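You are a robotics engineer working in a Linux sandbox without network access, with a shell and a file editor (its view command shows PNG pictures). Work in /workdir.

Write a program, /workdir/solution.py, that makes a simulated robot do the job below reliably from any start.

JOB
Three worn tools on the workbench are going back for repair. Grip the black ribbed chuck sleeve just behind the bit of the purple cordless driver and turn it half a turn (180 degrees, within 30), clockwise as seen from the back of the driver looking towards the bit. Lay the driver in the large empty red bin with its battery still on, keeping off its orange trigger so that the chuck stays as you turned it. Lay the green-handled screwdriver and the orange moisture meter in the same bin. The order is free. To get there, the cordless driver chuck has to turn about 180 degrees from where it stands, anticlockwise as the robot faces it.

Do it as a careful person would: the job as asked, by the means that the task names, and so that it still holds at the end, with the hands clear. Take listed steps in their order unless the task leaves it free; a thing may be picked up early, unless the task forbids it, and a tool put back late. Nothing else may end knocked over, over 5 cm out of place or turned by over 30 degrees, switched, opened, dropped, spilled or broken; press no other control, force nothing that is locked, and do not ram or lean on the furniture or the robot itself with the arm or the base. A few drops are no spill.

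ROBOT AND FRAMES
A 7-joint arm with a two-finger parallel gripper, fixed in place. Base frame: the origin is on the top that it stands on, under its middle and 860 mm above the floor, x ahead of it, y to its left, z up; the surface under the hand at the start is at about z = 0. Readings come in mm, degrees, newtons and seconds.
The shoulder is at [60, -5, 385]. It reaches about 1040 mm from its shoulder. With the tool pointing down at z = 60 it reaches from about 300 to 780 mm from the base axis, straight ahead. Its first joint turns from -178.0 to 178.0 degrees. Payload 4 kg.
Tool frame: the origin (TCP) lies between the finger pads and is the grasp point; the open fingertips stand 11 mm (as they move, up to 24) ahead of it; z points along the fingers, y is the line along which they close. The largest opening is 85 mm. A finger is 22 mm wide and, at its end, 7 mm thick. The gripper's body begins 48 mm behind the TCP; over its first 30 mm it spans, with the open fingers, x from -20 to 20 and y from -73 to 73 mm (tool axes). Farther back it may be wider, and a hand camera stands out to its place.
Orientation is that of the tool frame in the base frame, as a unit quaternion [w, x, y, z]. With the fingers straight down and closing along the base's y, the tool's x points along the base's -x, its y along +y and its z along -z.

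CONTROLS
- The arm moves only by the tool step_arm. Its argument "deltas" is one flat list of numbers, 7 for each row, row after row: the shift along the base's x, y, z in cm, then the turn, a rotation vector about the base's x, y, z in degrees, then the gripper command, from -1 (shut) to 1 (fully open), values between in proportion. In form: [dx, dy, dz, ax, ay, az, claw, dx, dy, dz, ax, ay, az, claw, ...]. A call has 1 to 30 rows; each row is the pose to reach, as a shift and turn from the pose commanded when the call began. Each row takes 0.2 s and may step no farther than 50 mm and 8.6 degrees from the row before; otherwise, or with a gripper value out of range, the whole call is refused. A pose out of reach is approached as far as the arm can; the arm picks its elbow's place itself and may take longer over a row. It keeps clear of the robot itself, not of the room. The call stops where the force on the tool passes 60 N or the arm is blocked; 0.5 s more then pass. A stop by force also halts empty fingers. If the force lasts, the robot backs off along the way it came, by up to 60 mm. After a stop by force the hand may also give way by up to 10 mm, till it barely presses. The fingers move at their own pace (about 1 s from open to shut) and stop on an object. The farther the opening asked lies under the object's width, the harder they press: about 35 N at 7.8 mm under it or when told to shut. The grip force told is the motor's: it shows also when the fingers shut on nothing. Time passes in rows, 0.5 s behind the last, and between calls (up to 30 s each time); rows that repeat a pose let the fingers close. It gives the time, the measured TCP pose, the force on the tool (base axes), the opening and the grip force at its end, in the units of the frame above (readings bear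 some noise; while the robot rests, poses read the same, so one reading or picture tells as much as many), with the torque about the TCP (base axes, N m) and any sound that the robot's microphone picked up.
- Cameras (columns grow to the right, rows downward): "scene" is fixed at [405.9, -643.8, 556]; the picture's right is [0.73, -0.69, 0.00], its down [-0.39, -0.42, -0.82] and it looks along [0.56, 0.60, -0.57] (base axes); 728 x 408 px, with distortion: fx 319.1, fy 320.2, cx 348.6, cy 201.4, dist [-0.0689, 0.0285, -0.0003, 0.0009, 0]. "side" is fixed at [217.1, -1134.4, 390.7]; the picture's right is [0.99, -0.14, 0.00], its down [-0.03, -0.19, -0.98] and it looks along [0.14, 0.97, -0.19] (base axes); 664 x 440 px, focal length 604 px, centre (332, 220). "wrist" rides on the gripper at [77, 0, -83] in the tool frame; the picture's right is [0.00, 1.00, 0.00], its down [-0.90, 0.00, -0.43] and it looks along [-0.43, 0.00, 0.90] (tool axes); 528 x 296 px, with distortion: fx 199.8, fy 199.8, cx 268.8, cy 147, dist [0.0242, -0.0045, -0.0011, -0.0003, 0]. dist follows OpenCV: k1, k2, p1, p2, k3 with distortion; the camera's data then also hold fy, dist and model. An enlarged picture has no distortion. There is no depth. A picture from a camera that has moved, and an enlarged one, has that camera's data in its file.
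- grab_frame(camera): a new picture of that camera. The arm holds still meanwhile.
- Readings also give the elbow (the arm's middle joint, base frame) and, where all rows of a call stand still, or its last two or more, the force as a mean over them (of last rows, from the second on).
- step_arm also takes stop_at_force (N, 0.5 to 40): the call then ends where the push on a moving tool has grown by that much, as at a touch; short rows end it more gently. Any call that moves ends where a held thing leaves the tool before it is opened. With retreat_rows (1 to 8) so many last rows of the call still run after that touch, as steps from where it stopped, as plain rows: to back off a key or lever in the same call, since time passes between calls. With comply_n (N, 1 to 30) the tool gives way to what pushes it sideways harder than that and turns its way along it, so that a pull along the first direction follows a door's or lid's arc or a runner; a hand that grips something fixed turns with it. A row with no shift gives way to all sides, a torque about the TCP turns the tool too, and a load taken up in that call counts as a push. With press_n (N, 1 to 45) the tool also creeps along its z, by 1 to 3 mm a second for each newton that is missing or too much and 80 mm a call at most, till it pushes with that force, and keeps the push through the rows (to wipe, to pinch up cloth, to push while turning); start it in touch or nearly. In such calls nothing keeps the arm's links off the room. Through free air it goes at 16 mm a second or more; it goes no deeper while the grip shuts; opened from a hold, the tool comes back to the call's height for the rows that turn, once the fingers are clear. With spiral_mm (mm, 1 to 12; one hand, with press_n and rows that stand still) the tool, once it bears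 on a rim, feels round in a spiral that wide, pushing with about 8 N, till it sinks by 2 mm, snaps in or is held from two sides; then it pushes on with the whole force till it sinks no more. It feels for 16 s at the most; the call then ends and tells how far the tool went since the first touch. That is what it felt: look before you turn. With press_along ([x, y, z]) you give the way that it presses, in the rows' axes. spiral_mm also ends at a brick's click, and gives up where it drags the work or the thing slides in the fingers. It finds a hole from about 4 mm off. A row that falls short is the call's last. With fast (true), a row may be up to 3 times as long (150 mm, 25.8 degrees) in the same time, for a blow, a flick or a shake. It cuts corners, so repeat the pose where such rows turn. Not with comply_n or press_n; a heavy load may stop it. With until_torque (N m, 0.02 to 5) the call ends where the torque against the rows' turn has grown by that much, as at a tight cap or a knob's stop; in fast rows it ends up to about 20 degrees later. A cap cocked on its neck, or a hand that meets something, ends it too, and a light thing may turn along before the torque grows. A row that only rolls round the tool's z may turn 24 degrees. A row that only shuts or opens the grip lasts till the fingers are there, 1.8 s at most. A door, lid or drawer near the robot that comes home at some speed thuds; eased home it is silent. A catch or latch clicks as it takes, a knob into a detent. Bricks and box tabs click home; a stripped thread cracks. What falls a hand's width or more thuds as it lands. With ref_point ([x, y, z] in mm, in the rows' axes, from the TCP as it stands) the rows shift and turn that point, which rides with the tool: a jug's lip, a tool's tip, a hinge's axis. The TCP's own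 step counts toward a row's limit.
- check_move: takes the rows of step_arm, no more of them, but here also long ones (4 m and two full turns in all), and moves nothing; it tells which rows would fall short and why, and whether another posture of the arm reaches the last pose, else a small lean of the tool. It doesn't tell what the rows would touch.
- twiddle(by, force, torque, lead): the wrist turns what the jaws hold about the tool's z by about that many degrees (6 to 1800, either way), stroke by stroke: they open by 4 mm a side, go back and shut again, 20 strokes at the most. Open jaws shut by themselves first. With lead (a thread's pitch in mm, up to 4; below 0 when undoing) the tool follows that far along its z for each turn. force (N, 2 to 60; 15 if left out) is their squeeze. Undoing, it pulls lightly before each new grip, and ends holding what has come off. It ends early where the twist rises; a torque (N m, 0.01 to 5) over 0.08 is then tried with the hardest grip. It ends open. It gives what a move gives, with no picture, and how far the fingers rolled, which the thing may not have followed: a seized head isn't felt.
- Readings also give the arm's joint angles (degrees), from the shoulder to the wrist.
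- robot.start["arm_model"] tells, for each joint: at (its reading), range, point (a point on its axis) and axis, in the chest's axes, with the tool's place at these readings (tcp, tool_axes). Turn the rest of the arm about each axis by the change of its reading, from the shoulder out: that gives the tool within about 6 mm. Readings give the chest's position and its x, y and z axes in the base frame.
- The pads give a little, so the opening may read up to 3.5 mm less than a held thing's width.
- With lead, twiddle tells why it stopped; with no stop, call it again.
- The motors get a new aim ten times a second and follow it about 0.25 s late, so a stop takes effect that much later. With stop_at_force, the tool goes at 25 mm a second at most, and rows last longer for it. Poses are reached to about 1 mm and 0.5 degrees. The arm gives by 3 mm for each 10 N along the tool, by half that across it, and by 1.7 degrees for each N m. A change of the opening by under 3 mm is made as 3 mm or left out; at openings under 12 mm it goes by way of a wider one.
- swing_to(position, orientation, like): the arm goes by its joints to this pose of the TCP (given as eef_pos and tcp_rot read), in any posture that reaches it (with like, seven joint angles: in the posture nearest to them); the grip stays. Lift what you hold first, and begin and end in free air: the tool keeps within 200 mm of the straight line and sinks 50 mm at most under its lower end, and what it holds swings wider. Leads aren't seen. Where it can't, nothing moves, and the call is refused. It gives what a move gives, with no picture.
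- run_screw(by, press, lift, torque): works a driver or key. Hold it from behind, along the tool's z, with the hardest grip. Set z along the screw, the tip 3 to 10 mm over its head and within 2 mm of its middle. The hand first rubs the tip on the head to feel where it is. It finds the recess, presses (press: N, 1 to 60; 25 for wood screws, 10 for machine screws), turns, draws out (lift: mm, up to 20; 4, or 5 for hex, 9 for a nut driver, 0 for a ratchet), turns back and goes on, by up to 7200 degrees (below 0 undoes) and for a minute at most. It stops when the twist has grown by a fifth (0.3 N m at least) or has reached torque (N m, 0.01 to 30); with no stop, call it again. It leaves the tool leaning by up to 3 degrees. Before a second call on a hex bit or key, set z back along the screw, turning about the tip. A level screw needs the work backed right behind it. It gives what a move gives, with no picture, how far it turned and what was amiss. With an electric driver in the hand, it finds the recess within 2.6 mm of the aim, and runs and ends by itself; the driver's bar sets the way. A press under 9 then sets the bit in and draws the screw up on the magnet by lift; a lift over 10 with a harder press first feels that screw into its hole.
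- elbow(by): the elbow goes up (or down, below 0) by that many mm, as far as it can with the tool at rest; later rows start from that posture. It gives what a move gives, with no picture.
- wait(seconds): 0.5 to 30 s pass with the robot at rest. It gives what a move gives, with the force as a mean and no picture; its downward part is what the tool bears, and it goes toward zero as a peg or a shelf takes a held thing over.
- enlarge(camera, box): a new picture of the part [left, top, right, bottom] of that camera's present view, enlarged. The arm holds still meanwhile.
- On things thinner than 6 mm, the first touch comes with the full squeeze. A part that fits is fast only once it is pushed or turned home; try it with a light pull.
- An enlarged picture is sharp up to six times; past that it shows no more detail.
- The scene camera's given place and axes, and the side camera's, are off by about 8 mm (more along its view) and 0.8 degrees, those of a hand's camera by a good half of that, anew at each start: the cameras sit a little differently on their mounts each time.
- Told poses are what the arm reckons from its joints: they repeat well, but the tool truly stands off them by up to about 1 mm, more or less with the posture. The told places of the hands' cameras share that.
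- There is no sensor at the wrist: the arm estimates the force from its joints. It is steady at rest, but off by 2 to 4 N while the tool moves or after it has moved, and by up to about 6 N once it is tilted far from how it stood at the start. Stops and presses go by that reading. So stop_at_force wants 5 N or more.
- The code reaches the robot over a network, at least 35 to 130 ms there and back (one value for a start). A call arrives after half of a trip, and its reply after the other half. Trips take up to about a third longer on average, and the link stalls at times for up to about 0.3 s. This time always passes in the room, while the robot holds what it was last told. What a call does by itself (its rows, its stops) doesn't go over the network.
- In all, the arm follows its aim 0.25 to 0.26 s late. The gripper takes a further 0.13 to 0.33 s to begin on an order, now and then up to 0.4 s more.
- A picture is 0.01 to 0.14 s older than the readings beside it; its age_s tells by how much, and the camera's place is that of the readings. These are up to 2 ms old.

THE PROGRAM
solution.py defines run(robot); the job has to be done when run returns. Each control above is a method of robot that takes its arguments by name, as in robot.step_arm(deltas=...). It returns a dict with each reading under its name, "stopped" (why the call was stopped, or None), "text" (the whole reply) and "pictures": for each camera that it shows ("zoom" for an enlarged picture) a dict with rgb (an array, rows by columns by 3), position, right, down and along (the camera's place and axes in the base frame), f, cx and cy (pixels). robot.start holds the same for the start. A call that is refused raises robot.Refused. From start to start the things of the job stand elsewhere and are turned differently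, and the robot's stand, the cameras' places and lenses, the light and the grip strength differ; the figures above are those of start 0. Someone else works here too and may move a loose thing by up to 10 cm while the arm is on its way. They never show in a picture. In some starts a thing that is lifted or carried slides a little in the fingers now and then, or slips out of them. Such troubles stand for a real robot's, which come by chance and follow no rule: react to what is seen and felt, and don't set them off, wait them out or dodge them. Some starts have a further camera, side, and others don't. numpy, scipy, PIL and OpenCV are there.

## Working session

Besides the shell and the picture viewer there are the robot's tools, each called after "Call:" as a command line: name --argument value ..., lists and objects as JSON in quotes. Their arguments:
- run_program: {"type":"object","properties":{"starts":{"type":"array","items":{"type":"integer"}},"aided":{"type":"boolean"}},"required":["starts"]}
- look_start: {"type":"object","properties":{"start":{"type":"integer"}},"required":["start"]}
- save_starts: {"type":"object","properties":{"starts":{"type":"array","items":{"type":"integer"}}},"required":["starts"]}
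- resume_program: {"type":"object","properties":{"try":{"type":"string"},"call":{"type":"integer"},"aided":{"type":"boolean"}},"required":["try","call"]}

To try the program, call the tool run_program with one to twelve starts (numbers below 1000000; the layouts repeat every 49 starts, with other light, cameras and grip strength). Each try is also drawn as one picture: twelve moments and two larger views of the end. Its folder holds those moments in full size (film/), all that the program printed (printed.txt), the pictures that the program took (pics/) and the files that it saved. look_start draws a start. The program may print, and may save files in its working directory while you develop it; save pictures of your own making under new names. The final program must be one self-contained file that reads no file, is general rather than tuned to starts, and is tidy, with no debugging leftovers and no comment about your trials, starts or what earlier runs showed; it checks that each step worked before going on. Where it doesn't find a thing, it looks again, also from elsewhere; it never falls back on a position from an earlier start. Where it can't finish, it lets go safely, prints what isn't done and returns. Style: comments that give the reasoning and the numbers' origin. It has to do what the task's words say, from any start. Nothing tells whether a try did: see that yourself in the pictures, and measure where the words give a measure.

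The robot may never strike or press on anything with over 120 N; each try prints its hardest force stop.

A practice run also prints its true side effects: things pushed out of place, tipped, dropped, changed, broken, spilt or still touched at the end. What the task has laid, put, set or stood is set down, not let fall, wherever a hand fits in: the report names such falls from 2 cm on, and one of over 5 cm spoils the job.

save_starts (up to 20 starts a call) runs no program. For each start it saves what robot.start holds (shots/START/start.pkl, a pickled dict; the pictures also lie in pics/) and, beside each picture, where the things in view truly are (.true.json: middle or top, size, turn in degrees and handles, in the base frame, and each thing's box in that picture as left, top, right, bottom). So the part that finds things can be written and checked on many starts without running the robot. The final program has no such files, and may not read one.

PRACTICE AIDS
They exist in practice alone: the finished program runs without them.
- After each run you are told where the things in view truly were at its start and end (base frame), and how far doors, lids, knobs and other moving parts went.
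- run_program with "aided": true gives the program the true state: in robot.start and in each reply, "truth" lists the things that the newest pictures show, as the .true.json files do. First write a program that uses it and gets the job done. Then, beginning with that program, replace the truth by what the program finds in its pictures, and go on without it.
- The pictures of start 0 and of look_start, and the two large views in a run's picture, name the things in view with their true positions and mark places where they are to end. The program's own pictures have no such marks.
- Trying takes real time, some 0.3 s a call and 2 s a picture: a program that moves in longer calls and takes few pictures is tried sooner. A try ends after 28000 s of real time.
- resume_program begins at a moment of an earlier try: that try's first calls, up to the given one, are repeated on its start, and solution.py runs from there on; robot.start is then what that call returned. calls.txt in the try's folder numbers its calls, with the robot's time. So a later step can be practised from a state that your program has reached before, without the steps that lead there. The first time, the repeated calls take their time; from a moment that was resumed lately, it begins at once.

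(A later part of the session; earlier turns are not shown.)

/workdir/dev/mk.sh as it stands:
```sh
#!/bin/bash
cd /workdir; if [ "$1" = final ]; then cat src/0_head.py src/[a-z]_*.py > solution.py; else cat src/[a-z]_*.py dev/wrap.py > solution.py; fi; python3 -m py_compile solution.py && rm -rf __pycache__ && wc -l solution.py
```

```bash
cd /workdir && cat src/h_plan.py
```

```text
# ------------------------------------------------------------------------------------------
# Plans.  A plan's score is its least clearance in mm, less a little for whatever is awkward.
# ------------------------------------------------------------------------------------------

ENOUGH = 25.0       # more clearance than this brings nothing
GOOD = 8.0          # a score that leaves twice the error of a close look
LIGHT = ("screwdriver", "meter")
HANDY = 695         # the farthest that an upright hand gets at the driver's handle, with 25 to spare


class Grasp(collections.namedtuple("Grasp", "name spot back azimuth lean width opening hover")):
    """How the hand holds a thing, in the thing's frame.  The TCP stays `back` mm behind `spot`;
    `hover` mm higher the open fingers just clear the thing."""

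    def kind(self):
        return self.name, self.spot, self.azimuth, self.lean

    def on_chuck(self):
        return self.name == "driver" and self.spot[0] > CHUCK[0] - 15

    def tool(self, pose, base=0, roll=0):
        """The tool pose for the thing lying at this pose, with the fingertips 3 mm up at least."""
        R = axes_of(pose) @ hand(self.azimuth, self.lean, roll)
        p = placed(self.spot, pose) - self.back * R[:, 2]
        lowest = p[2] + R[2, 2] * tip_ahead(self.width) - abs(R[2, :2]) @ (11, self.width / 2 + 7)
        return p + (base + max(0, 3 - lowest)) * Z, R

    def reach(self, pose, base=0):
        """The same, but rolled towards the arm by up to 12 degrees where it is too far otherwise."""
        p, R = self.tool(pose, base)
        inward = -np.sign(R[:, 1] @ (p - SHOULDER))
        for roll in range(1, 13):
            if not too_far(p, R):
                break
            p, R = self.tool(pose, base, inward * roll)
        return p, R

    def thing(self, p, R):
        """The pose of the thing held so, for the tool at this pose."""
        x, y, _ = p + self.back * R[:, 2]
        return compose((x, y, attitude(R)[0] - self.azimuth), (-self.spot[0], -self.spot[1], 0))

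    def as_seen(self, pose, p, R):
        """The grasp as it really is, if the thing is at this pose and the tool at that one."""
        spot = (p + self.back * R[:, 2] - placed((0, 0, 0), pose)) @ axes_of(pose)
        return self._replace(spot=tuple(spot), azimuth=wrap(attitude(R)[0] - pose[2]))


def grasps(name, spot, back, line, leans, *sizes):
    """Grasps across a part that runs along `line`, with the camera on either side.  The leans
    count positive where the wrist goes back along that line."""
    return [Grasp(name, spot, back, line + flip, -lean if flip else lean, *sizes)
            for lean in leans for flip in (0, 180)]


# The first spot of each thing is near its balance point, the others are for when that one is
# hemmed in.  The leans stop where the palm would meet the meter's upright switch or the driver's
# foot.  On the driver's handle the pads stay 25 mm and more from the trigger.
GRASPS = {
    "screwdriver": [grasp for opening in (54, 44) for x in (15, -8, 34) for grasp in
                    grasps("screwdriver", (x, 0, 15), 10, 0, (0, 13, -13, 26, -26, 38, -38), 32, opening, 42)]
    + [grasp for x in (80, 110) for grasp in grasps("screwdriver", (x, 0, 15), 10, 0, (0, 13, -13, -26), 6, 26, 42)],
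    "meter": [grasp for opening in (76, 66) for x, back in ((8, 25), (24, 35), (38, 38), (-10, 5)) for grasp in
              grasps("meter", (x, 0, 15), 10, 0, sorted({0, min(back, 13), -13, back, -26, -38}, key=abs),
                     56, opening, 36)],
    "driver": grasps("driver", (0, -2, 34), 3, 84, (0, 12, -12, 19, -24), 44, 72, 60),
}
CHUCK = (110, *CHUCK_AXIS)       # the middle of the ribbed sleeve
CHUCK_GRASPS = grasps("driver", CHUCK, 8, 0, (0, -10, 10, -20, 20, -30), 39, 57, 50)

# Three ways of lying flat in the bin, side by side, with room for the fingers: found by
# maximising the least gap, in the bin's frame.  Each also serves turned by half a turn.
PACKINGS = [
    {"driver": (-70, 3, 1), "meter": (59, 11, 44), "screwdriver": (47, -109, 55)},
    {"driver": (-73, 4, 0), "meter": (63, 26, 19), "screwdriver": (93, -47, 225)},
    {"driver": (-73, 4, -1), "meter": (74, -17, 270), "screwdriver": (19, -109, 90)},
    {"driver": (-73, 5, 0), "meter": (76, -93, 41), "screwdriver": (45, -23, 54)},
]
PACKINGS += [{name: compose((0, 0, 180), slot) for name, slot in packing.items()} for packing in PACKINGS]

# Take with `grasp`, slide through the poses of `way`, and (if there is one) carry to `target`.
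Move = collections.namedtuple("Move", "score grasp way target")
NO_MOVE = Move(-FAR, None, None, None)


def best_of(moves):
    return max(moves, key=lambda move: move.score, default=NO_MOVE)


def ease(room, grasp, pose, most_roll=0, opening=None):
    """The score of the hand being at the thing, were that at this pose.  Little play for the
    fingers spoils it too: with 5 mm a side it can just be good.  One failure of a grip may be
    chance; each further one makes another grip look better."""
    p, R = grasp.reach(pose, room.base(grasp.name, pose))
    roll = abs(attitude(R)[2])
    if roll > most_roll + 0.5 or not within_reach(p, R):
        return -FAR
    play = (grasp.opening - grasp.width) / 2 - roll / 4       # between an open finger and the thing
    clear = min(room.clearance(hand_at(p, R, opening or grasp.opening), grasp.name), 6 * (play - 3.5))
    off_balance = abs(grasp.spot[0] - GRASPS[grasp.name][0].spot[0]) if grasp.name in LIGHT else 0
    failures = max(room.setbacks[grasp.kind()] - 1, 0)
    return min(clear, ENOUGH) - 0.1 * abs(grasp.lean) - 0.8 * roll - 0.25 * off_balance - 4 * failures


def shifts(pose, step, count, swivel=0, turns=0):
    """A grid of poses around this one: `count` steps each way and `turns` swivels each way."""
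    grid = np.mgrid[-count:count + 1, -count:count + 1, -turns:turns + 1]
    return pose + np.moveaxis(grid, 0, -1) * (step, step, swivel)


def slide_room(room, name, poses, *skip):
    """The clearance at poses to which the thing is slid.  Where it lies may be tight through no
    fault of the way, so the way only has to widen from there, by 1 mm in 5."""
    start = room.poses[name]
    tight = max(ENOUGH - room.room_for(name, [start], *skip)[0], 0)
    grace = np.maximum([tight - 0.2 * apart(start, pose) for pose in poses], 0)
    return np.minimum(room.room_for(name, poses, *skip) + grace, ENOUGH)


def straight_slides(room, name, ends, *skip):
    """For each end pose, the least clearance on the straight way there."""
    return np.min([slide_room(room, name, [blend(room.poses[name], end, share) for end in ends], *skip)
                   for share in np.linspace(1, 0, 7, endpoint=False)], 0)


class WaysOut:
    """The widest ways along the bench to poses at which a thing can be lifted.  The driver has
    to come nearer, often turning as it goes; a light thing only out from under the driver's bit."""

    TOLL = 0.25 * np.linalg.norm(np.mgrid[-1:2, -1:2, -1:2], axis=0)      # keeps the ways short

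    def __init__(self, room, name):
        def headroom(poses):
            lifted = np.min([room.room_for(name, poses, lift=lift) for lift in (10, 20, 30)], 0)
            return np.where(lifted < room.room_for(name, poses) - 3, lifted, ENOUGH)

        pose = room.poses[name]
        if name == "driver":
            self.grid = shifts(pose, 13, 13, 8, 12)
        else:
            self.grid = shifts(pose, 12, 0 if headroom([pose])[0] > GOOD else 8)
        self.start = tuple(np.array(self.grid.shape[:3]) // 2)
        out = radius(np.moveaxis(self.grid, -1, 0))
        allowed = room.bench.inland(self.grid) >= min(60, room.bench.inland(pose) - 1)
        if name == "driver":
            allowed &= (out > min(radius(pose), 570) - 40) & (out < max(radius(pose) + 1, HANDY))
        clear = np.full(allowed.shape, -np.inf)
        clear[allowed] = slide_room(room, name, self.grid[allowed])
        self.width = np.full(allowed.shape, -FAR)
        self.width[self.start] = ENOUGH
        for _ in range(2 * len(clear)):
            onward = ndimage.grey_dilation(self.width, structure=-self.TOLL, mode="constant", cval=-FAR)
            self.width = np.maximum(self.width, np.minimum(onward, clear))
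        cells = np.argwhere(self.width > -GOOD)
        scores = self.width[tuple(cells.T)]
        if name != "driver":
            scores = np.minimum(scores, headroom(self.grid[tuple(cells.T)]))
        self.ends = [(scores[k], tuple(cells[k])) for k in np.argsort(-scores)]

    def way_to(self, cell):
        width, way = np.pad(self.width, 1, constant_values=-np.inf), [self.grid[cell]]
        while cell != self.start:
            around = width[tuple(slice(k, k + 3) for k in cell)] - self.TOLL
            around[around + self.TOLL <= self.width[cell]] = -np.inf
            cell = tuple(np.add(cell, np.unravel_index(around.argmax(), around.shape)) - 1)
            way.append(self.grid[cell])
        return way[::-1]


def plan_carry(room, name, targets, most_burden=MOST_BURDEN, ways=None):
    """The best way of taking the thing from where it lies to one of these poses."""
    def bearable(grasp, pose):
        # The first test only saves time: a degree of lean gains less than 2.5 mm.
        return name != "driver" or (radius(pose) < 595 + 2.5 * abs(grasp.lean)
                                    and burden(*grasp.tool(pose)) <= most_burden)

    best, ways = NO_MOVE, ways or WaysOut(room, name)
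    for grasp, target in itertools.product(GRASPS[name], targets):
        if not bearable(grasp, target):
            continue
        # In the bin the fingers open by just 7 mm a side, and their place is known better.
        score = ease(room, grasp, target, opening=grasp.width + 14) + 4
        if score > best.score:
            score = min(score, ease(room, grasp, room.poses[name], 12))
        ends = itertools.takewhile(lambda end: min(score, end[0]) > best.score, ways.ends)
        for sliding, cell in itertools.islice((end for end in ends if bearable(grasp, ways.grid[end[1]])), 5):
            way = ways.way_to(cell)
            holding = min(ease(room, grasp, pose, 12, grasp.width) for pose in way[::-3])
            best = best_of([best, Move(min(score, sliding, holding), grasp, way, target)])
    return best


def plan_righting(room, name, pose, targets, most_burden):
    """The same for a thing that lies askew at this full pose; the hand is tilted with it."""
    def score(grasp, target):
        p, R = grasp.tool(pose)
        tilt = np.degrees(np.arccos(-R[2, 2]))
        if tilt > 50 or not within_reach(p, R):
            return -FAR
        overload = max(burden(p, R), burden(*grasp.tool(target))) - most_burden if name == "driver" else 0
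        clear = min(room.clearance(hand_at(p, R, grasp.opening), name), (grasp.opening - grasp.width) * 2)
        return min(clear, ease(room, grasp, target, opening=grasp.width + 14) + 4) - 0.2 * tilt - 10 * max(overload, 0)

    return best_of(Move(score(grasp, target), grasp, [pose], target) for grasp in GRASPS[name] for target in targets)


def slots_for(name, bin_pose, packing):
    """Where the thing may lie in the bin; the meter fits either way round."""
    slot = compose(bin_pose, packing[name])
    return [slot, compose(slot, (4, 0, 180))] if name == "meter" else [slot]


def roomiest(room, name, pose, step, count, swivel=0, turns=0, skip=()):
    """The pose near this one at which the thing is farthest from everything else."""
    poses = shifts(pose, step, count, swivel, turns).reshape(-1, 3)
    clear = np.minimum(room.room_for(name, poses, *skip), ENOUGH)
    return poses[np.argmax(clear - [0.15 * apart(pose, other) for other in poses])]


def rolled(grasp, pose, degrees):
    """The tool pose on the chuck, rolled clockwise about its axis as seen from the back."""
    about, middle = turn(heading(pose[2]), degrees), placed(CHUCK, pose)
    p, R = grasp.tool(pose)
    return middle + about @ (p - middle), about @ R


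def plan_strokes(room):
    """A grasp of the chuck and the range (low, high) of roll that is free for it.  Beyond 30
    degrees the open fingers' knuckles would come near the bench and the trigger."""
    pose, best = room.poses["driver"], (-FAR, None, None)
    for grasp in CHUCK_GRASPS:
        free = {}
        for degrees in range(-30, 31, 10):
            p, R = rolled(grasp, pose, degrees)
            free[degrees] = room.clearance(hand_at(p, R, grasp.opening), "driver") if within_reach(p, R) else -FAR
        for low, high in itertools.product(range(-30, 1, 10), range(0, 31, 10)):
            if high - low >= 30:
                clear = min(ENOUGH, *(value for degrees, value in free.items() if low <= degrees <= high))
                score = clear - 0.2 * abs(grasp.lean) - 0.25 * (60 - high + low)
                best = max(best, (score, grasp, (low, high)), key=lambda plan: plan[0])
    return best


def plan_drag(room):
    """Pull the driver by its chuck till the handle is within reach.  It trails like a caster, so
    it keeps its bearing best if it is pulled along the line from its balance point to the chuck."""
    pose, ends, askew = room.poses["driver"], [], []
    for degrees in range(-40, 41, 10):
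        way = heading(pose[2] + bearing(CHUCK) + degrees)
        for length in range(10, 330, 5):
            if radius(pose + length * way) <= HANDY - 10:
                ends.append(pose + length * way)
                askew.append(0.2 * abs(degrees))
                break
    if not ends:
        return NO_MOVE
    scores = straight_slides(room, "driver", ends) - askew
    end = ends[np.argmax(scores)]
    return best_of(Move(min(max(scores), ease(room, grasp, pose, 8), ease(room, grasp, end)), grasp, [pose, end], None)
                   for grasp in CHUCK_GRASPS)


def plan_bin_slide(room, end):
    """A grip on one of the bin's walls for sliding it to this pose.  The bin keeps its bearing
    best if the way runs through the grip and the middle of its weight (3 N, the driver 16 N)."""
    pose = room.poses["bin"]
    inside = {name: compose(inverse(pose), room.poses[name]) for name in GRASPS if room.in_bin(name)}
    middle = inside["driver"][:2] * 16 / 22 if "driver" in inside else np.zeros(2)
    way = heading(bearing(end - pose) - pose[2])
    after = room.having({"bin": end, **{name: compose(end, place) for name, place in inside.items()}})
    moves = []
    for side in range(4):
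        out, across = heading(90 * side), heading(90 * side + 90)
        wall, half = BIN_HALF[side % 2] - BIN_WALL / 2, BIN_HALF[1 - side % 2] - 30
        for along in np.linspace(-half, half, 13):
            spot = wall * out + along * across + (BIN_RIM - 8) * Z
            offset = abs(np.cross(way, spot - (*middle, 0))[2])
            for grasp in grasps("bin", tuple(spot), 14, 90 * side + 90, (0, 15, -15), BIN_WALL, 30, 34):
                score = ease(room, grasp, pose, 12)
                if score > -FAR:
                    score = min(score, ease(after, grasp, end, 12))
                    moves.append(Move(score - offset * (0.2 if "driver" in inside else 0.1), grasp, [pose, end], None))
    return best_of(moves)


def corridor(room, end):
    """The bin's outline along its way to this pose."""
    return [("bin's outline", blend(room.poses["bin"], end, share)) for share in np.linspace(0, 1, 7)]


def in_the_way(room, end):
    """The light things that the bin would touch on its way here, or leave no room to grip."""
    names = []
    for name in LIGHT:
        points = placed(skin_of(name), room.poses[name])
        gaps = [room.distance(points, *solid) for solid in corridor(room, end)]
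        there = room.having({"bin": end})
        if apart(room.poses["bin"], end) > 1 and not room.in_bin(name) and (
                min(gaps) < min(gaps[0] - 2, 15)
                or gaps[-1] < 50 and max(ease(there, grasp, room.poses[name], 12) for grasp in GRASPS[name]) < 12):
            names.append(name)
    return names


def packed(room, packing, *names):
    """The room with these things in their slots."""
    return room.having({name: compose(room.poses["bin"], packing[name]) for name in names})


def plan_parking(room, name, bin_end, packing):
    """Put a light thing on bare bench, out of the bin's way, where it is easy to take to its slot."""
    pose, inland = room.poses[name], room.bench.inland
    later = packed(room.having({"bin": bin_end}), packing, *LIGHT[:LIGHT.index(name)])
    spots = np.array([spot for spot in shifts(pose, 30, 14, 30, 6)[:, :, 1:].reshape(-1, 3)
                      if 260 < radius(spot) < 690 and inland(spot) > 60
                      and inland(placed(skin_of(name)[::20], spot)).min() > 25])
    clear = np.minimum(room.reserving(corridor(room, bin_end)).room_for(name, spots), 45)
    best, ways = NO_MOVE, WaysOut(room, name)
    for k in np.argsort([0.02 * apart(pose, spot) for spot in spots] - clear)[:80]:
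        move = plan_carry(room, name, [spots[k]], ways=ways)
        if move.score > best.score:
            onward = plan_carry(later.having({name: spots[k]}), name, slots_for(name, bin_end, packing))
            best = best_of([best, move._replace(score=min(move.score, onward.score, clear[k] - 15))])
        if best.score > GOOD + 2:
            break
    return best


def plan_driver(room, slot, most_burden):
    """The score of all that is left to do with the driver, once the light things are in the bin."""
    score = ENOUGH
    if radius(room.poses["driver"]) > HANDY:
        drag = plan_drag(room)
        if drag.grasp is None:
            return -FAR
        score, room = drag.score, room.having({"driver": drag.way[-1]})
    return min(score, plan_strokes(room)[0], plan_carry(room, "driver", [slot], most_burden).score)


def plan_work_place(room, packings, most_burden):
    """Where the bin has to stand while it is filled, and how it is to be packed.

    The shoulder cannot hold the driver as far out as the bin mostly stands, so the bin is pulled
    in by as little as serves, and pushed back afterwards."""
    pose, inland = room.poses["bin"], room.bench.inland
    most_burden -= 0.4        # 8 mm, for the bin may not end just where it was meant to

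    def serves(end, packing):
        slots = {name: compose(end, slot) for name, slot in packing.items()}
        return (min(inland(slot) for slot in slots.values()) > 25 and radius(slots["driver"]) < 650
                and any(burden(*grasp.tool(slots["driver"])) < most_burden for grasp in GRASPS["driver"])
                and all(any(within_reach(*grasp.tool(slots[name])) for grasp in GRASPS[name][:6]) for name in LIGHT))

    def outcome(end, packing, to_beat):
        there, scores, parked = room.having({"bin": end}), [2 * GOOD], in_the_way(room, end)
        for name in LIGHT:
            if not room.in_bin(name) and name not in parked:      # at worst it is gripped anew on the way
                scores.append(max(plan_carry(there, name, slots_for(name, end, packing)).score, GOOD))
            there = packed(there, packing, name)
        if min(scores) > to_beat:
            scores.append(plan_driver(there, compose(end, packing["driver"]), most_burden))
        return min(scores)

    # With its middle 110 mm behind the edge, the bin stands firm wherever the driver lies in it.
    ends = np.array([pose] + [end for end in shifts(pose, 14, 28).reshape(-1, 3)
                              if 480 < radius(end) < 690 and 110 < inland(end) < 230])
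    merit = straight_slides(room, "bin", ends, *(name for name in GRASPS if name in LIGHT or room.in_bin(name)))
    merit += 0.05 * np.minimum(inland(ends), 150) - 0.02 * np.linalg.norm(ends - pose, axis=1)
    merit -= [2 * len(in_the_way(room, end)) for end in ends]
    merit[0] += 5             # best of all if it can stay
    # For each packing: the best place as such, and two that leave the driver more room on the bench.
    options = set()
    for number, packing in enumerate(packings):
        for bias in (0, -0.3 * inland(ends), -0.3 * inland(ends) + 0.1 * radius(ends.T)):
            serving = (k for k in np.argsort(-merit - bias) if serves(ends[k], packing))
            options.update((k, number) for k in itertools.islice(serving, 1))
    best = -np.inf, None, None
    for k, number in sorted(options, key=lambda option: -merit[option[0]]):
        if merit[k] + 2 * GOOD < best[0] + 2:
            break
        total = merit[k] + outcome(ends[k], packings[number], best[0] - merit[k])
        best = max(best, (total, ends[k], packings[number]), key=lambda plan: plan[0])
    return best
```

```bash
cd /workdir && cat src/d_fit.py src/c_models.py dev/wrap.py dev/lg.py
```

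```text
MIDDLE = {"driver": (0, 0, 34), "meter": (0, 0, 14), "screwdriver": (0, 0, 15), "bin": (0, 0, 0)}
KEY_COLOUR = {"driver": "purple", "meter": "orange", "screwdriver": "green", "bin": "red"}
MAIN_COLOUR = dict(KEY_COLOUR, screwdriver="dark or green")
# Poses in which a thing looks much the same: end for end, or the bin with its sides swapped.
TWINS = {"driver": [(0, 0, 0)], "meter": [(0, 0, 0), (-10, 0, 180)],
         "screwdriver": [(0, 0, 0), (7, 0, 180)], "bin": [(0, 0, 0), (0, 0, 90)]}


# ------------------------------------------------------------------------------------------
# Finding a thing: draw its model into the picture and count the pixels whose colour agrees.
# ------------------------------------------------------------------------------------------

LIKELY, SURE = 0.3, 0.5       # a thing in plain view scores 0.4 to 0.95, a look-alike less
# Which of the shifts along x, y, z and the turns about them are open: in the thing's axes where it
# lies flat or anyhow, in the tool's where it is held.
FLAT, ANYHOW, HELD = [0, 1, 5], [0, 1, 2, 3, 4, 5], [0, 1, 2, 4, 5]


@functools.cache
def footprints(name):
    """For each part the (low, high) corners of the ground that it, or what it sits on, stands over."""
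    spans = [np.array([part.min(0), part.max(0)])[:, :2] for _, part in MODELS[name]]
    return np.array([next(host for host in spans if np.all((host[0] <= span.mean(0)) & (span.mean(0) <= host[1])))
                     for span in spans])


def draw(view, name, pose):
    """The model's colour index + 1 per pixel, the window of the picture that this covers, and
    the share of the model that lies within the frame.  Nearer parts are painted over farther ones."""
    colours, parts = zip(*MODELS[name])
    uv = view.project(placed(np.vstack(parts), pose))
    size = view.rgb.shape[1::-1]
    low = np.clip(np.floor(uv.min(0)), 0, size).astype(int)
    high = np.clip(np.ceil(uv.max(0)) + 1, 0, size).astype(int)
    label = np.zeros((high - low)[::-1], np.uint8)
    if label.size:
        fine = np.round((np.clip(uv, -3000, 3000) - low) * 16).astype(np.int32)
        corners = np.split(fine, np.cumsum([len(part) for part in parts]))
        foot = placed(view.place, inverse(pose))[:2]
        away = np.linalg.norm(np.clip(foot, *footprints(name).transpose(1, 0, 2)) - foot, axis=1)
        for k in np.argsort(-away, kind="stable"):
            hull = cv2.convexHull(corners[k])
            hull -= 6 * np.sign(hull - hull.mean(0)).astype(np.int32)      # filling overshoots by that
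            cv2.fillConvexPoly(label, hull, COLOURS.index(colours[k]) + 1, shift=4)
    return label, np.s_[low[1]:high[1], low[0]:high[0]], np.mean(np.all((uv > 0) & (uv < size), 1))


def tally(view, name, pose):
    """Per colour of the model: the sum of the votes and the pixels seen; and the share seen."""
    label, window, framed = draw(view, name, pose)
    votes, usable = view.votes()
    sums, counts = np.zeros((2, len(COLOURS)))
    if label.size == 0:
        return sums, counts, 0.0
    drawn = cv2.countNonZero(label)
    label *= usable[window]
    for colour in {c for c, _ in MODELS[name]} - {"other"}:
        k = COLOURS.index(colour)
        mask = cv2.compare(label, k + 1, cv2.CMP_EQ)
        counts[k] = cv2.countNonZero(mask)
        sums[k] = cv2.mean(votes[k][window], mask)[0] * counts[k]
    return sums, counts, framed * cv2.countNonZero(label) / max(drawn, 1)


def agreement(views, name, pose):
    """The votes summed over the pictures."""
    return sum(tally(view, name, pose)[0].sum() for view in views)


def nudged(pose, move, pivot, axes):
    """The pose shifted along these axes by move[:3], and turned about them by move[3:]."""
    swing = from_rotvec(axes @ move[3:])
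    x, y, height = pivot + swing @ (placed((0, 0, 0), pose) - pivot) + axes @ move[:3]
    yaw, pitch, roll = Rotation.from_matrix(swing @ axes_of(pose)).as_euler("ZYX", degrees=True)
    return np.array([x, y, yaw, height, pitch, roll])


def refine(views, name, pose, step, finest=0.35, free=FLAT, about=None):
    """Climb to the best pose nearby, halving the step whenever no neighbour is better.  A step has
    to gain a little, lest the pose drift in a direction that the picture leaves open."""
    best, about = agreement(views, name, pose), about or (placed(MIDDLE[name], pose), axes_of(pose))
    moves = np.diag([1, 1, 1, 0.7, 0.7, 0.7])[free]          # 0.7 degrees are 1 mm at 80 mm
    while step >= finest:
        improved = False
        for move in np.vstack([moves, -moves]):
            trial = nudged(pose, move * step, *about)
            score = agreement(views, name, trial)
            if score > best + 2e-4 * step * abs(best):
                pose, best, improved = trial, score, True
        if not improved:
            step /= 2
    return pose


def spill(view, name, pose):
    """The sum of votes for the thing's main colour just outside its outline, and their count."""
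    label, window, _ = draw(view, name, pose)
    votes, usable = view.votes()
    inside = np.zeros(usable.shape, np.uint8)
    inside[window] = label > 0
    pixel = np.linalg.norm(view.place - placed((0, 0, 0), pose)) / view.focal[0]
    away = cv2.distanceTransform(1 - inside, cv2.DIST_L2, 3) * pixel
    ring = (away > 5) & (away < 15) & usable
    return votes[COLOURS.index(MAIN_COLOUR[name])][ring].sum(), ring.sum()


def quality(views, name, pose):
    """How well the thing is there, from -1 to 1, and the largest share of it that a picture shows.

    All colours together must agree, the key colour must be among them, and the outline must not
    run through something larger of the same colour."""
    results = [tally(view, name, pose) for view in views]
    sums, counts = (sum(r[k] for r in results) for k in (0, 1))
    key = COLOURS.index(KEY_COLOUR[name])
    if counts[key] < 10:
        return -1.0, 0.0
    outside, ring = np.sum([spill(view, name, pose) for view in views], 0)
    score = min(sums.sum() / counts.sum(), sums[key] / counts[key] + 0.4, -outside / max(ring, 1) + 0.1)
    return score, max(r[2] for r in results)


def guesses(view, name, height):
    """Rough poses that put a part of the key colour on a blob of that colour, best first."""
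    key = KEY_COLOUR[name]
    mask = (view.votes()[0][COLOURS.index(key)] > 0).astype(np.uint8)
    count, _, stats, middles = cv2.connectedComponentsWithStats(mask)
    least = {"driver": 600, "meter": 1200, "screwdriver": 60, "bin": 15000}[name]      # mm2
    anchors = [(part.min(0) + part.max(0)) / 2 for colour, part in MODELS[name] if colour == key]
    found = []
    for k in np.argsort(-stats[1:count, cv2.CC_STAT_AREA])[:8] + 1:
        spot = view.on_plane(middles[k], height + anchors[0][2])
        depth = (spot - view.place) @ view.axes[2]
        if stats[k, cv2.CC_STAT_AREA] * (depth / view.focal[0]) ** 2 < least or radius(spot) > 1200:
            continue
        poses = [compose(raised((spot[0], spot[1], yaw), height), (-a[0], -a[1], 0))
                 for a in anchors for yaw in range(0, 360, 15)]
        scores = [agreement([view], name, pose) for pose in poses]
        found += [poses[i] for i in np.argsort(scores)[-2:]]
    return found


def settle(views, name, rough, least_seen, twins=((0, 0, 0),)):
    """The quality of the best pose that this rough one, or a twin of it, leads to; and that pose."""
    showing = [view for view in views if tally(view, name, rough)[2] > least_seen / 2]
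    if not showing:
        return -1.0, rough
    poses = [refine(showing, name, compose(rough, twin), 3.0) for twin in twins]
    pose = max(poses, key=lambda trial: agreement(showing, name, trial))
    score, seen = quality(showing, name, pose)
    return (score if seen > least_seen else -1.0), pose


def find(views, name, height=0, near=None, least_seen=0.6):
    """The pose of the thing in these pictures, or None.  With `near`, that pose is tried first."""
    if near is not None:
        score, pose = settle(views, name, raised(near, height), least_seen)
        if score > SURE:
            return pose[:3]
    rough = []
    for view in views:
        for pose in guesses(view, name, height):
            pose = refine([view], name, pose, 12.0, 3.0)
            score, seen = quality([view], name, pose)
            rough.append((score * min(seen, 0.8), pose))
    rough.sort(key=lambda item: -item[0])
    score, pose = max((settle(views, name, pose, least_seen, TWINS[name]) for _, pose in rough[:3]),
                      key=lambda item: item[0], default=(-1, None))
    return pose[:3] if score > LIKELY else None


def best_fit(views, name, starts, free, about=None):
    """The best pose that the three likeliest of these lead to."""
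    def score(pose):
        return agreement(views, name, pose)

    return max((refine(views, name, pose, 6.0, 0.7, free, about) for pose in sorted(starts, key=score)[-3:]), key=score)


def find_in_hand(view, name, expected, p, R):
    """The full pose of a held thing, or None.  It may have slid down the pads and swung between
    them; the freer fit always gains up to a fifth, so it has to gain more to be believed."""
    slips = [nudged(expected, np.array([0, 0, down, 0, swing, 0]), p, R)
             for down in range(0, 33, 8) for swing in range(-40, 41, 8)]
    pose, slipped = refine([view], name, expected, 3.0), best_fit([view], name, slips, HELD, (p, R))
    if agreement([view], name, slipped) > 1.3 * agreement([view], name, pose):
        pose = slipped
    return pose if quality([view], name, pose)[0] > LIKELY else None


def find_askew(views, name, flat):
    """The full pose of a thing that leans on something, from pictures taken from several sides;
    or None if it lies flat after all."""
    middle = placed(MIDDLE[name], flat)
    rolls = (0,) if name == "screwdriver" else range(-30, 31, 15)
    starts = [nudged(flat, np.array([0, 0, up, roll, pitch, 0]), middle, axes_of(flat))
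              for up in range(0, 61, 12) for pitch in range(-36, 37, 12) for roll in rolls]
    pose = best_fit(views, name, starts, ANYHOW)
    lifted = placed(skin_of(name), pose)[:, 2] - placed(skin_of(name), flat)[:, 2]
    better = agreement(views, name, pose) > 1.15 * agreement(views, name, refine(views, name, flat, 3.0))
    return pose if better and lifted.max() > 15 else None


# ------------------------------------------------------------------------------------------
# The things of the job, as convex coloured parts measured in close pictures.  A part that sits
# on another is listed after it.
# ------------------------------------------------------------------------------------------

# The driver lies on its side.  Origin: its balance point in the handle; x towards the bit;
# y from the battery towards the motor.
CHUCK_AXIS = (85, 34)
DRIVER = [
    ("steel", rod((134, *CHUCK_AXIS, 3), (181, *CHUCK_AXIS, 3))),                  # bit
    ("orange", box((32, 47), (23, 48), (26, 42))),                                 # trigger
    ("dark", box((1, 16), (116, 147), (32, 44))),                                  # direction lever
    ("dark", rod((92, *CHUCK_AXIS, 19), (134, *CHUCK_AXIS, 12))),                  # chuck sleeve
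    ("dark", rod((70, *CHUCK_AXIS, 26), (91, *CHUCK_AXIS, 20))),                   # clutch ring
    ("purple", rod((-55, *CHUCK_AXIS, 30), (69, *CHUCK_AXIS, 30))),                # motor
    ("purple", box((-33, 53), (-70, -46), (3, 65))),                               # foot
    ("dark", np.vstack([box((-15, 27), (56,), (19, 49)), box((-25, 17), (-48,), (19, 49))])),   # handle
    ("dark", box((-58, -12), (65, 103), (50, 64))),                                # rear cap
    ("dark", box((-38, 58), (-126, -71), (1, 67))),                                # battery
    ("other", box((52, 63), (-112, -88), (18, 50))),                               # its latch
]

# Origin: the middle; x towards the pins.
METER = [
    ("other", box((57, 72), (-13, 13), (12, 16))),                                 # pins
    ("orange", box((-68, 57), (-27, 27), (2, 27))),                                # case
    ("grey", box((9, 38), (-23, 23), (27, 28))),                                   # display
    ("dark", np.vstack([box((-42, -33), (-8, 8), (28,)), box((-51, -42), (-8, 8), (57,))])),    # switch
]

# Origin: the middle of the handle; x towards the tip.
SCREWDRIVER = [
    ("steel", rod((56, 0, 15, 3), (156, 0, 15, 3))),                                # shaft
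    ("green", rod((-49, 0, 15, 7), (-44, 0, 15, 13), (-40, 0, 15, 14))),
    ("green", rod((40, 0, 15, 12), (56, 0, 15, 12))),
    ("dark or green", rod((-39, 0, 15, 14), (-30, 0, 15, 16), (12, 0, 15, 16), (39, 0, 15, 11))),
]

# Origin: the middle of the floor; y along the longer side.
BIN_HALF, BIN_WALL, BIN_RIM, BIN_FLOOR = np.array([150.0, 170.0]), 4, 70, 4
BIN = [("red", box((-BIN_HALF[0], BIN_HALF[0]), (-BIN_HALF[1], BIN_HALF[1]), (0, BIN_RIM)))]

MODELS = {"driver": DRIVER, "meter": METER, "screwdriver": SCREWDRIVER, "bin": BIN}


_run = run
def run(robot):
    import pickle, time, traceback
    np.set_printoptions(precision=1, suppress=True, linewidth=220)
    log = open('log.txt', 'w'); T = {}; S = dict(t=0, job=None, n=0); data = []
    def L(*a): print('%5.0f' % S['t'], *a, file=log, flush=True)
    def tp(n):
        try:
            if n == 'driver':
                c = T['cordless driver chuck']; return compose((c['pivot'][0], c['pivot'][1], bearing(c['axis'])), (-99, -85, 0))
            if n == 'meter': t = T['moisture meter']; return np.array([*t['centre'][:2], wrap(t['yaw'] + 90)])
            if n == 'screwdriver': t = T['cross screwdriver']; return np.array([*t['handles'][0][:2], t['yaw']])
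            t = T['bad parts bin']; return np.array([*t['top'][:2], t['yaw']])
        except KeyError: return None
    TN = dict(driver='cordless driver', meter='moisture meter', screwdriver='cross screwdriver')
    def err(n, pose):
        t = tp(n)
        if t is None or pose is None: return ''
        e = compose(inverse(t), pose[:3])
        if n == 'bin' and abs(e[2]) > 90: e[2] = wrap(e[2] + 180)
        x = T.get(TN.get(n), {})
        return 'err %s' % e + (' z%.0f tilt%.0f' % (x['centre'][2], x['tilt']) if x else '')
    class Proxy:
        Refused = robot.Refused; start = robot.start
        def __getattr__(s, k):
            def call(**kw):
                if k == 'step_arm' and S.get('tamper'): kw = S['tamper'](kw)
                r = getattr(robot, k)(**kw); S['t'] = r.get('time', S['t']); S['last'] = r if 'eef_pos' in r else S.get('last'); S['n'] += 1
                for t in r.get('truth') or []: T[t['name']] = t
                for line in r['text'].split('\n'):
                    if 'heard' in line: L('   HEARD', line, '#%d' % S['n'])
                if k in ('grab_frame', 'enlarge'):
                    a = S['job'].arm; pic = dict(list(r['pictures'].values())[0]); 
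                    data.append(dict(pic=pic, p=a.p, R=a.R, gap=a.gap, t=S['t'], true={n: tp(n) for n in MODELS}, T=dict(T), call=S['n']))
                elif r['stopped'] or 'out of reach' in r['text']:
                    L('   stop:', r['stopped'] or r['text'][-150:], 'p', r['eef_pos'], 'F', r['wrist_force'], 'q', r['joint angles'], 'gap', r['finger_gap'])
                return r
            return call
    for t in robot.start.get('truth') or []: T[t['name']] = t
    def fmt(a):
        if isinstance(a, Move): return 'score %.0f ' % a.score + (fmt(a.grasp) + ' way %d to %s target %s' % (len(a.way or []), a.way[-1] if a.way else None, a.target) if a.grasp else '')
        if isinstance(a, Grasp): return '%s spot %s az %.0f lean %.0f open %.0f' % (a.name, np.array(a.spot[:2]), a.azimuth, a.lean, a.opening)
        return a if isinstance(a, str) else ''
    def hook(name, before=False, after=None):
        f = getattr(Job, name)
        def g(self, *a, **k):
            S['job'] = self
            if before: L(name.upper(), '#%d' % S['n'], *[fmt(x) for x in a])
            try: r = f(self, *a, **k)
            except Trouble as e:
                if before and not getattr(e, 'told', 0): L('  TROUBLE', e); e.told = 1
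                raise
            if after: after(self, r, *a)
            return r
        setattr(Job, name, g)
    def st(tag):
        def f(self, r, *a):
            l = S['last']; L('  ', tag, 'p', self.arm.p, 'att', np.array(attitude(self.arm.R)), 'F', l['wrist_force'], 'gap', l['finger_gap'], 'q3,7 %.0f %.0f' % (l['joint angles'][2], l['joint angles'][6]), 'M', l['moment'], 'turned %.0f true %s' % (self.turned, T.get('cordless driver chuck', {}).get('now')) if self.turned > 3 else '', err(self.held.name, self.poses[self.held.name]) if self.held else '')
        return f
    def located(self, r, name, views, *a):
        data[-1].setdefault('located', []).append((name, self.poses.get(name), self.height_of(name) if name != 'bin' else 0, r, a, dict(self.poses), self.held.name if self.held else None))
        L('     see', name, 'pic', len(data) - 1, r, err(name, r))
    def surveyed(self, r):
        L('mount', self.arm.camera.shift, rotvec(self.arm.camera.tilt), 'edge', self.bench.outward, self.bench.edge)
    for n in ('carry', 'drag', 'turn_chuck', 'search', 'let_go', 'inspect', 'right', 'examine'): hook(n, True)
    _hand, _askew = find_in_hand, find_askew
    def in_hand(view, name, e, p, R):
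        r = _hand(view, name, e, p, R); j = S['job']
        data[-1].setdefault('located', []).append((name, e[:3], e[3], None if r is None else r[:3], (), dict(j.poses), name))
        if r is not None and abs(r[3] - e[3]) + abs(r[4:]).sum() > 0.1: L('   SLID', name, 'by %.0f' % (placed(MIDDLE[name], e) - placed(MIDDLE[name], r))[2], r[4:], 'expected z %.0f' % (e[3] + MIDDLE[name][2]), err(name, r[:3]))
        L('     see', name, 'pic', len(data) - 1, None if r is None else r[:3], err(name, r if r is None else r[:3])); return r
    def askew(views, name, flat):
        t = time.process_time(); r = _askew(views, name, flat); data[-1]['askew'] = (name, flat, r); x = T.get(TN[name], {})
        L('   ASKEW', name, 'pic', len(data) - 1, r, 'flat', flat[:4], 'true', x.get('centre'), 'tilt', x.get('tilt'), x.get('foot_top_z'), '%.0fs' % (time.process_time() - t)); return r
    globals().update(find_in_hand=in_hand, find_askew=askew)
    if 'sabotage' in globals(): sabotage(S, L, robot)
    hook('survey', True, surveyed); hook('locate', False, located); hook('glimpse', False, lambda self, r, name, view: located(self, r, name, [view], 0.015))
    for n in ('shut', 'slide', 'fly', 'lower', 'release'): hook(n, False, st(n))
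    _plan = plan_work_place
    def plan(*a):
        t = time.process_time(); r = _plan(*a); L('WORK PLACE', r[0], r[1], [i for i, p in enumerate(PACKINGS) if p is r[2]], '%.0fs' % (time.process_time() - t)); return r
    globals()['plan_work_place'] = plan
    try: _run(Proxy())
    except Exception: traceback.print_exc(file=log); print('CRASH', traceback.format_exc()[-300:])
    j = S['job']; c = j.arm.camera
    L('END turned', j.turned, 'true', T.get('cordless driver chuck', {}).get('now'), 'home', j.home, j.poses, 'cpu %.0f' % time.process_time())
    pickle.dump(dict(data=data, first=dict(pic=robot.start['pictures']['wrist'], p=robot.start['eef_pos'], rot=robot.start['tcp_rot'], gap=robot.start['finger_gap']), cam=c.__dict__, bench=j.bench.__dict__ if j.bench else None), open('data.pkl', 'wb'))
    log.close()
"""short view of logs: python3 dev/lg.py [-v] run..."""
import sys, re
v = '-v' in sys.argv
for run in [a for a in sys.argv[1:] if a != '-v']:
    print('==', run)
    for l in open(f'runs/{run}/log.txt'):
        l = l.rstrip()
        if l.startswith('chest'): 
            if ' p [' in l: print('        ', l[l.index(' p ['):])
            continue
        m = re.search(r'err \[(.*?)\]', l); e = [abs(float(x)) for x in m.group(1).split()] if m else [0, 0, 0]
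        big = max(e[:2]) > 4.5 or e[2] > 3.5
        w = l.split()
        if len(w) < 2: continue
        if w[1] == 'see' and not big and ('None' not in l or int(w[4]) < 4): continue
        if w[1] == 'INSPECT' or w[1] == 'LET_GO' or w[1] == 'mount': continue
        q = re.search(r'q3,7 (\S+) (\S+)', l)
        if w[1] in ('shut', 'slide', 'fly', 'lower', 'release') and not v and not big and abs(float(q.group(1))) < 50 and abs(float(q.group(2))) < 160: continue
        l = re.sub(r'\s+', ' ', l).replace('[ ', '[')
        l = re.sub(r'stopped in row (\d+): the force on the tool changed.*? got', r'row \1 force', l)
        l = re.sub(r" \{'.*\}", '', l)
        print(l[:210])
```

```bash
cd /workdir && dev/mk.sh
```

```text
2042 solution.py
```

Call:
run_program --starts '[3,31,33,35]' --aided true

```text
start 3: the program ran to its end; ended at 670 s after 225 calls; force stops 0; side effects: none; picture: runs/029_start3/film.png
truly, at the start (base frame, mm): cordless driver chuck middle [132.0, 698.0, 34.0], turned to -0.0 degrees (shut 0.0, open 360.0); cross screwdriver middle [197.0, 218.0, 15.0], turned 40.0 degrees; bad parts bin top [520.0, 520.0, 4.0], turned -142.0 degrees; cordless driver middle [154.0, 815.0, 34.0], turned -135.0 degrees; moisture meter middle [315.0, 409.0, 14.0], turned 52.0 degrees; moisture meter power switch middle [347.0, 384.0, 44.0], turned to -0.0 degrees (shut 0.0, open 50.0)
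truly, at the end (base frame, mm): cordless driver chuck middle [510.0, 591.0, 38.0], turned to 177.9 degrees (shut 0.0, open 360.0); cross screwdriver middle [564.0, 469.0, 19.0], turned 129.0 degrees; bad parts bin top [521.0, 501.0, 4.0], turned -142.0 degrees; cordless driver middle [465.0, 482.0, 38.0], turned 33.0 degrees; moisture meter middle [591.0, 530.0, 18.0], turned -142.0 degrees; cordless driver trigger middle [476.0, 510.0, 38.0], slid to -0.0 (shut 0.0, open 8.0); battery pack middle [527.0, 377.0, 38.0], turned 33.0 degrees; parts bin middle [521.0, 501.0, 35.0], turned -142.0 degrees; cordless driver direction switch middle [399.0, 573.0, 44.0], turned to 0.0 degrees (shut 0.0, open 50.0); moisture meter power switch middle [566.0, 562.0, 48.0], turned to -0.0 degrees (shut 0.0, open 50.0); black screw middle [470.0, 760.0, 102.0], slid to 0.0 (shut 0.0, open 25.0); brass screw middle [513.0, 803.0, 102.0], slid to 0.0 (shut 0.0, open 25.0); first nail middle [428.0, 817.0, 102.0], slid to 0.0 (shut 0.0, open 25.0)
truly, parts that move: cordless driver chuck turns from 0 (shut) to 360 (open) degrees: -0 at the start, -0.7 to 177.9 on the way, 177.9 at the end; moisture meter power switch turns from 0 (shut) to 50 (open) degrees: -0 at the start, -0 to -0 on the way, -0 at the end; black screw slides from 0 (shut) to 25 (open) mm: 0 at the start, 0 to 0 on the way, 0 at the end; brass screw slides from 0 (shut) to 25 (open) mm: 0 at the start, 0 to 0 on the way, 0 at the end; first nail slides from 0 (shut) to 25 (open) mm: 0 at the start, 0 to 0 on the way, 0 at the end; zinc screw slides from 0 (shut) to 25 (open) mm: 0 at the start, 0 to 0 on the way, 0 at the end; second nail slides from 0 (shut) to 25 (open) mm: 0 at the start, 0 to 0 on the way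, 0 at the end; cordless driver direction switch turns from 0 (shut) to 50 (open) degrees: 0 at the start, 0 to 0 on the way, 0 at the end
Done: the chuck is turned and all three tools lie in the bin.

start 31: the program ran to its end; ended at 661 s after 255 calls; force stops 0; side effects: none; picture: runs/029_start31/film.png
truly, at the start (base frame, mm): cordless driver chuck middle [587.0, 400.0, 34.0], turned to -0.0 degrees (shut 0.0, open 360.0); cross screwdriver middle [460.0, -30.0, 15.0], turned 101.0 degrees; bad parts bin top [795.0, -2.0, 4.0], turned 180.0 degrees; cordless driver middle [685.0, 467.0, 34.0], turned 180.0 degrees; moisture meter middle [373.0, 393.0, 14.0], turned -92.0 degrees; parts bin middle [795.0, -2.0, 35.0], turned 180.0 degrees; black screw middle [870.0, 205.0, 102.0], slid to 0.0 (shut 0.0, open 25.0); cordless driver direction switch middle [690.0, 354.0, 40.0], turned to 0.0 degrees (shut 0.0, open 50.0); pine block middle [240.0, 170.0, 19.0], turned 1.0 degrees
truly, at the end (base frame, mm): cordless driver chuck middle [828.0, 68.0, 38.0], turned to 175.9 degrees (shut 0.0, open 360.0); cross screwdriver middle [835.0, -101.0, 19.0], turned -135.0 degrees; bad parts bin top [783.0, -11.0, 4.0], turned 180.0 degrees; cordless driver middle [728.0, 4.0, 38.0], turned -2.0 degrees; moisture meter middle [851.0, 17.0, 18.0], turned 108.0 degrees; cordless driver trigger middle [754.0, 21.0, 38.0], slid to -0.0 (shut 0.0, open 8.0); battery pack middle [719.0, -117.0, 38.0], turned -2.0 degrees; cordless driver direction switch middle [727.0, 117.0, 44.0], turned to 0.0 degrees (shut 0.0, open 50.0); parts bin middle [783.0, -11.0, 35.0], turned 180.0 degrees; moisture meter power switch middle [889.0, 29.0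, 48.0], turned to -0.0 degrees (shut 0.0, open 50.0); black screw middle [870.0, 205.0, 102.0], slid to 0.0 (shut 0.0, open 25.0); brass screw middle [930.0, 205.0, 102.0], slid to 0.0 (shut 0.0, open 25.0); first nail middle [880.0, 275.0, 102.0], slid to 0.0 (shut 0.0, open 25.0); second nail middle [960.0, 275.0, 102.0], slid to 0.0 (shut 0.0, open 25.0)
truly, parts that move: cordless driver chuck turns from 0 (shut) to 360 (open) degrees: -0 at the start, -0.3 to 176.1 on the way, 175.9 at the end; black screw slides from 0 (shut) to 25 (open) mm: 0 at the start, 0 to 0 on the way, 0 at the end; cordless driver direction switch turns from 0 (shut) to 50 (open) degrees: 0 at the start, 0 to 0 on the way, 0 at the end; first nail slides from 0 (shut) to 25 (open) mm: 0 at the start, 0 to 0 on the way, 0 at the end; brass screw slides from 0 (shut) to 25 (open) mm: 0 at the start, 0 to 0 on the way, 0 at the end; second nail slides from 0 (shut) to 25 (open) mm: 0 at the start, 0 to 0 on the way, 0 at the end; zinc screw slides from 0 (shut) to 25 (open) mm: 0 at the start, 0 to 0 on the way, 0 at the end; green deck screw slides from 0 (shut) to 25 (open) mm: 24.5 at the start, 24.5 to 24.5 on the way, 24.5 at the end
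Looking again: the arm stopped at [521. 336.  97.]: stopped in row 22: the held thing left the tool; the commanded pose is now the measured one.
Looking again: the arm stopped at [602. 253.  68.]: stopped in row 19: the held thing left the tool; the commanded pose is now the measured one.
Done: the chuck is turned and all three tools lie in the bin.

start 33: the program ran to its end; ended at 579 s after 205 calls; force stops 0; side effects: none; picture: runs/029_start33/film.png
truly, at the start (base frame, mm): cordless driver chuck middle [587.0, 400.0, 34.0], turned to -0.0 degrees (shut 0.0, open 360.0); cross screwdriver middle [442.0, 186.0, 15.0], turned -39.0 degrees; bad parts bin top [822.0, -36.0, 4.0], turned 86.0 degrees; cordless driver middle [685.0, 467.0, 34.0], turned 180.0 degrees; moisture meter middle [480.0, 399.0, 14.0], turned -133.0 degrees; pine block middle [240.0, 170.0, 19.0], turned 1.0 degrees; cordless driver direction switch middle [690.0, 354.0, 40.0], turned to 0.0 degrees (shut 0.0, open 50.0); moisture meter power switch middle [450.0, 427.0, 44.0], turned to -0.0 degrees (shut 0.0, open 50.0); treated block middle [240.0, 280.0, 19.0], turned 1.0 degrees; black screw middle [870.0, 205.0, 102.0], slid to 0.0 (shut 0.0, open 25.0)
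truly, at the end (base frame, mm): cordless driver chuck middle [732.0, 7.0, 38.0], turned to 180.4 degrees (shut 0.0, open 360.0); cross screwdriver middle [877.0, 28.0, 19.0], turned 141.0 degrees; bad parts bin top [812.0, -45.0, 4.0], turned 85.0 degrees; cordless driver middle [789.0, -97.0, 38.0], turned 84.0 degrees; moisture meter middle [805.0, 17.0, 18.0], turned -141.0 degrees; cordless driver direction switch middle [677.0, -91.0, 44.0], turned to 0.0 degrees (shut 0.0, open 50.0); cordless driver trigger middle [774.0, -70.0, 38.0], slid to -0.0 (shut 0.0, open 8.0); moisture meter power switch middle [780.0, 48.0, 48.0], turned to -0.0 degrees (shut 0.0, open 50.0); parts bin middle [812.0, -45.0, 35.0], turned 85.0 degrees; battery pack middle [910.0, -113.0, 38.0], turned 84.0 degrees; black screw middle [870.0, 205.0, 102.0], slid to 0.0 (shut 0.0, open 25.0); brass screw middle [930.0, 205.0, 102.0], slid to 0.0 (shut 0.0, open 25.0); first nail middle [880.0, 275.0, 102.0], slid to 0.0 (shut 0.0, open 25.0); zinc screw middle [990.0, 205.0, 102.0], slid to 0.0 (shut 0.0, open 25.0); second nail middle [960.0, 275.0, 102.0], slid to 0.0 (shut 0.0, open 25.0)
truly, parts that move: cordless driver chuck turns from 0 (shut) to 360 (open) degrees: -0 at the start, -0.1 to 180.9 on the way, 180.4 at the end; cordless driver direction switch turns from 0 (shut) to 50 (open) degrees: 0 at the start, 0 to 0 on the way, 0 at the end; moisture meter power switch turns from 0 (shut) to 50 (open) degrees: -0 at the start, -0 to -0 on the way, -0 at the end; black screw slides from 0 (shut) to 25 (open) mm: 0 at the start, 0 to 0 on the way, 0 at the end; first nail slides from 0 (shut) to 25 (open) mm: 0 at the start, 0 to 0 on the way, 0 at the end; brass screw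 slides from 0 (shut) to 25 (open) mm: 0 at the start, 0 to 0 on the way, 0 at the end; second nail slides from 0 (shut) to 25 (open) mm: 0 at the start, 0 to 0 on the way, 0 at the end; cordless driver trigger slides from 0 (shut) to 8 (open) mm: -0 at the start, -0 to -0 on the way, -0 at the end
Done: the chuck is turned and all three tools lie in the bin.

start 35: the program ran to its end; ended at 797 s after 250 calls; force stops 0; side effects: none; picture: runs/029_start35/film.png
truly, at the start (base frame, mm): cordless driver chuck middle [400.0, -687.0, 34.0], turned to -0.0 degrees (shut 0.0, open 360.0); cross screwdriver middle [61.0, -259.0, 15.0], turned 75.0 degrees; bad parts bin top [-1.0, -895.0, 4.0], turned 90.0 degrees; cordless driver middle [468.0, -785.0, 34.0], turned 90.0 degrees; moisture meter middle [66.0, -608.0, 14.0], turned 141.0 degrees; moisture meter power switch middle [92.0, -576.0, 44.0], turned to -0.0 degrees (shut 0.0, open 50.0)
truly, at the end (base frame, mm): cordless driver chuck middle [66.0, -935.0, 38.0], turned to 172.5 degrees (shut 0.0, open 360.0); cross screwdriver middle [11.0, -959.0, 19.0], turned -38.0 degrees; bad parts bin top [-8.0, -884.0, 4.0], turned 89.0 degrees; cordless driver middle [7.0, -832.0, 38.0], turned -95.0 degrees; moisture meter middle [-100.0, -959.0, 18.0], turned -139.0 degrees; cordless driver trigger middle [23.0, -859.0, 38.0], slid to -0.0 (shut 0.0, open 8.0); cordless driver direction switch middle [120.0, -836.0, 44.0], turned to 0.0 degrees (shut 0.0, open 50.0); battery pack middle [-114.0, -818.0, 38.0], turned -95.0 degrees; parts bin middle [-8.0, -884.0, 35.0], turned 89.0 degrees; moisture meter power switch middle [-126.0, -928.0, 48.0], turned to -0.0 degrees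 (shut 0.0, open 50.0); black screw middle [205.0, -970.0, 102.0], slid to 0.0 (shut 0.0, open 25.0); brass screw middle [205.0, -1030.0, 102.0], slid to 0.0 (shut 0.0, open 25.0); first nail middle [275.0, -980.0, 102.0], slid to 0.0 (shut 0.0, open 25.0); zinc screw middle [205.0, -1090.0, 102.0], slid to 0.0 (shut 0.0, open 25.0); second nail middle [275.0, -1060.0, 102.0], slid to 0.0 (shut 0.0, open 25.0)
truly, parts that move: cordless driver chuck turns from 0 (shut) to 360 (open) degrees: -0 at the start, -0.5 to 179 on the way, 172.5 at the end; moisture meter power switch turns from 0 (shut) to 50 (open) degrees: -0 at the start, -0 to -0 on the way, -0 at the end; black screw slides from 0 (shut) to 25 (open) mm: 0 at the start, 0 to 0 on the way, 0 at the end; first nail slides from 0 (shut) to 25 (open) mm: 0 at the start, 0 to 0 on the way, 0 at the end; brass screw slides from 0 (shut) to 25 (open) mm: 0 at the start, 0 to 0 on the way, 0 at the end; cordless driver direction switch turns from 0 (shut) to 50 (open) degrees: 0 at the start, 0 to 0 on the way, 0 at the end; cordless driver trigger slides from 0 (shut) to 8 (open) mm: -0 at the start, -0 to -0 on the way, -0 at the end; work light power switch turns from 0 (shut) to 50 (open) degrees: -0 at the start, -0 to -0 on the way, -0 at the end
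Done: the chuck is turned and all three tools lie in the bin.
```

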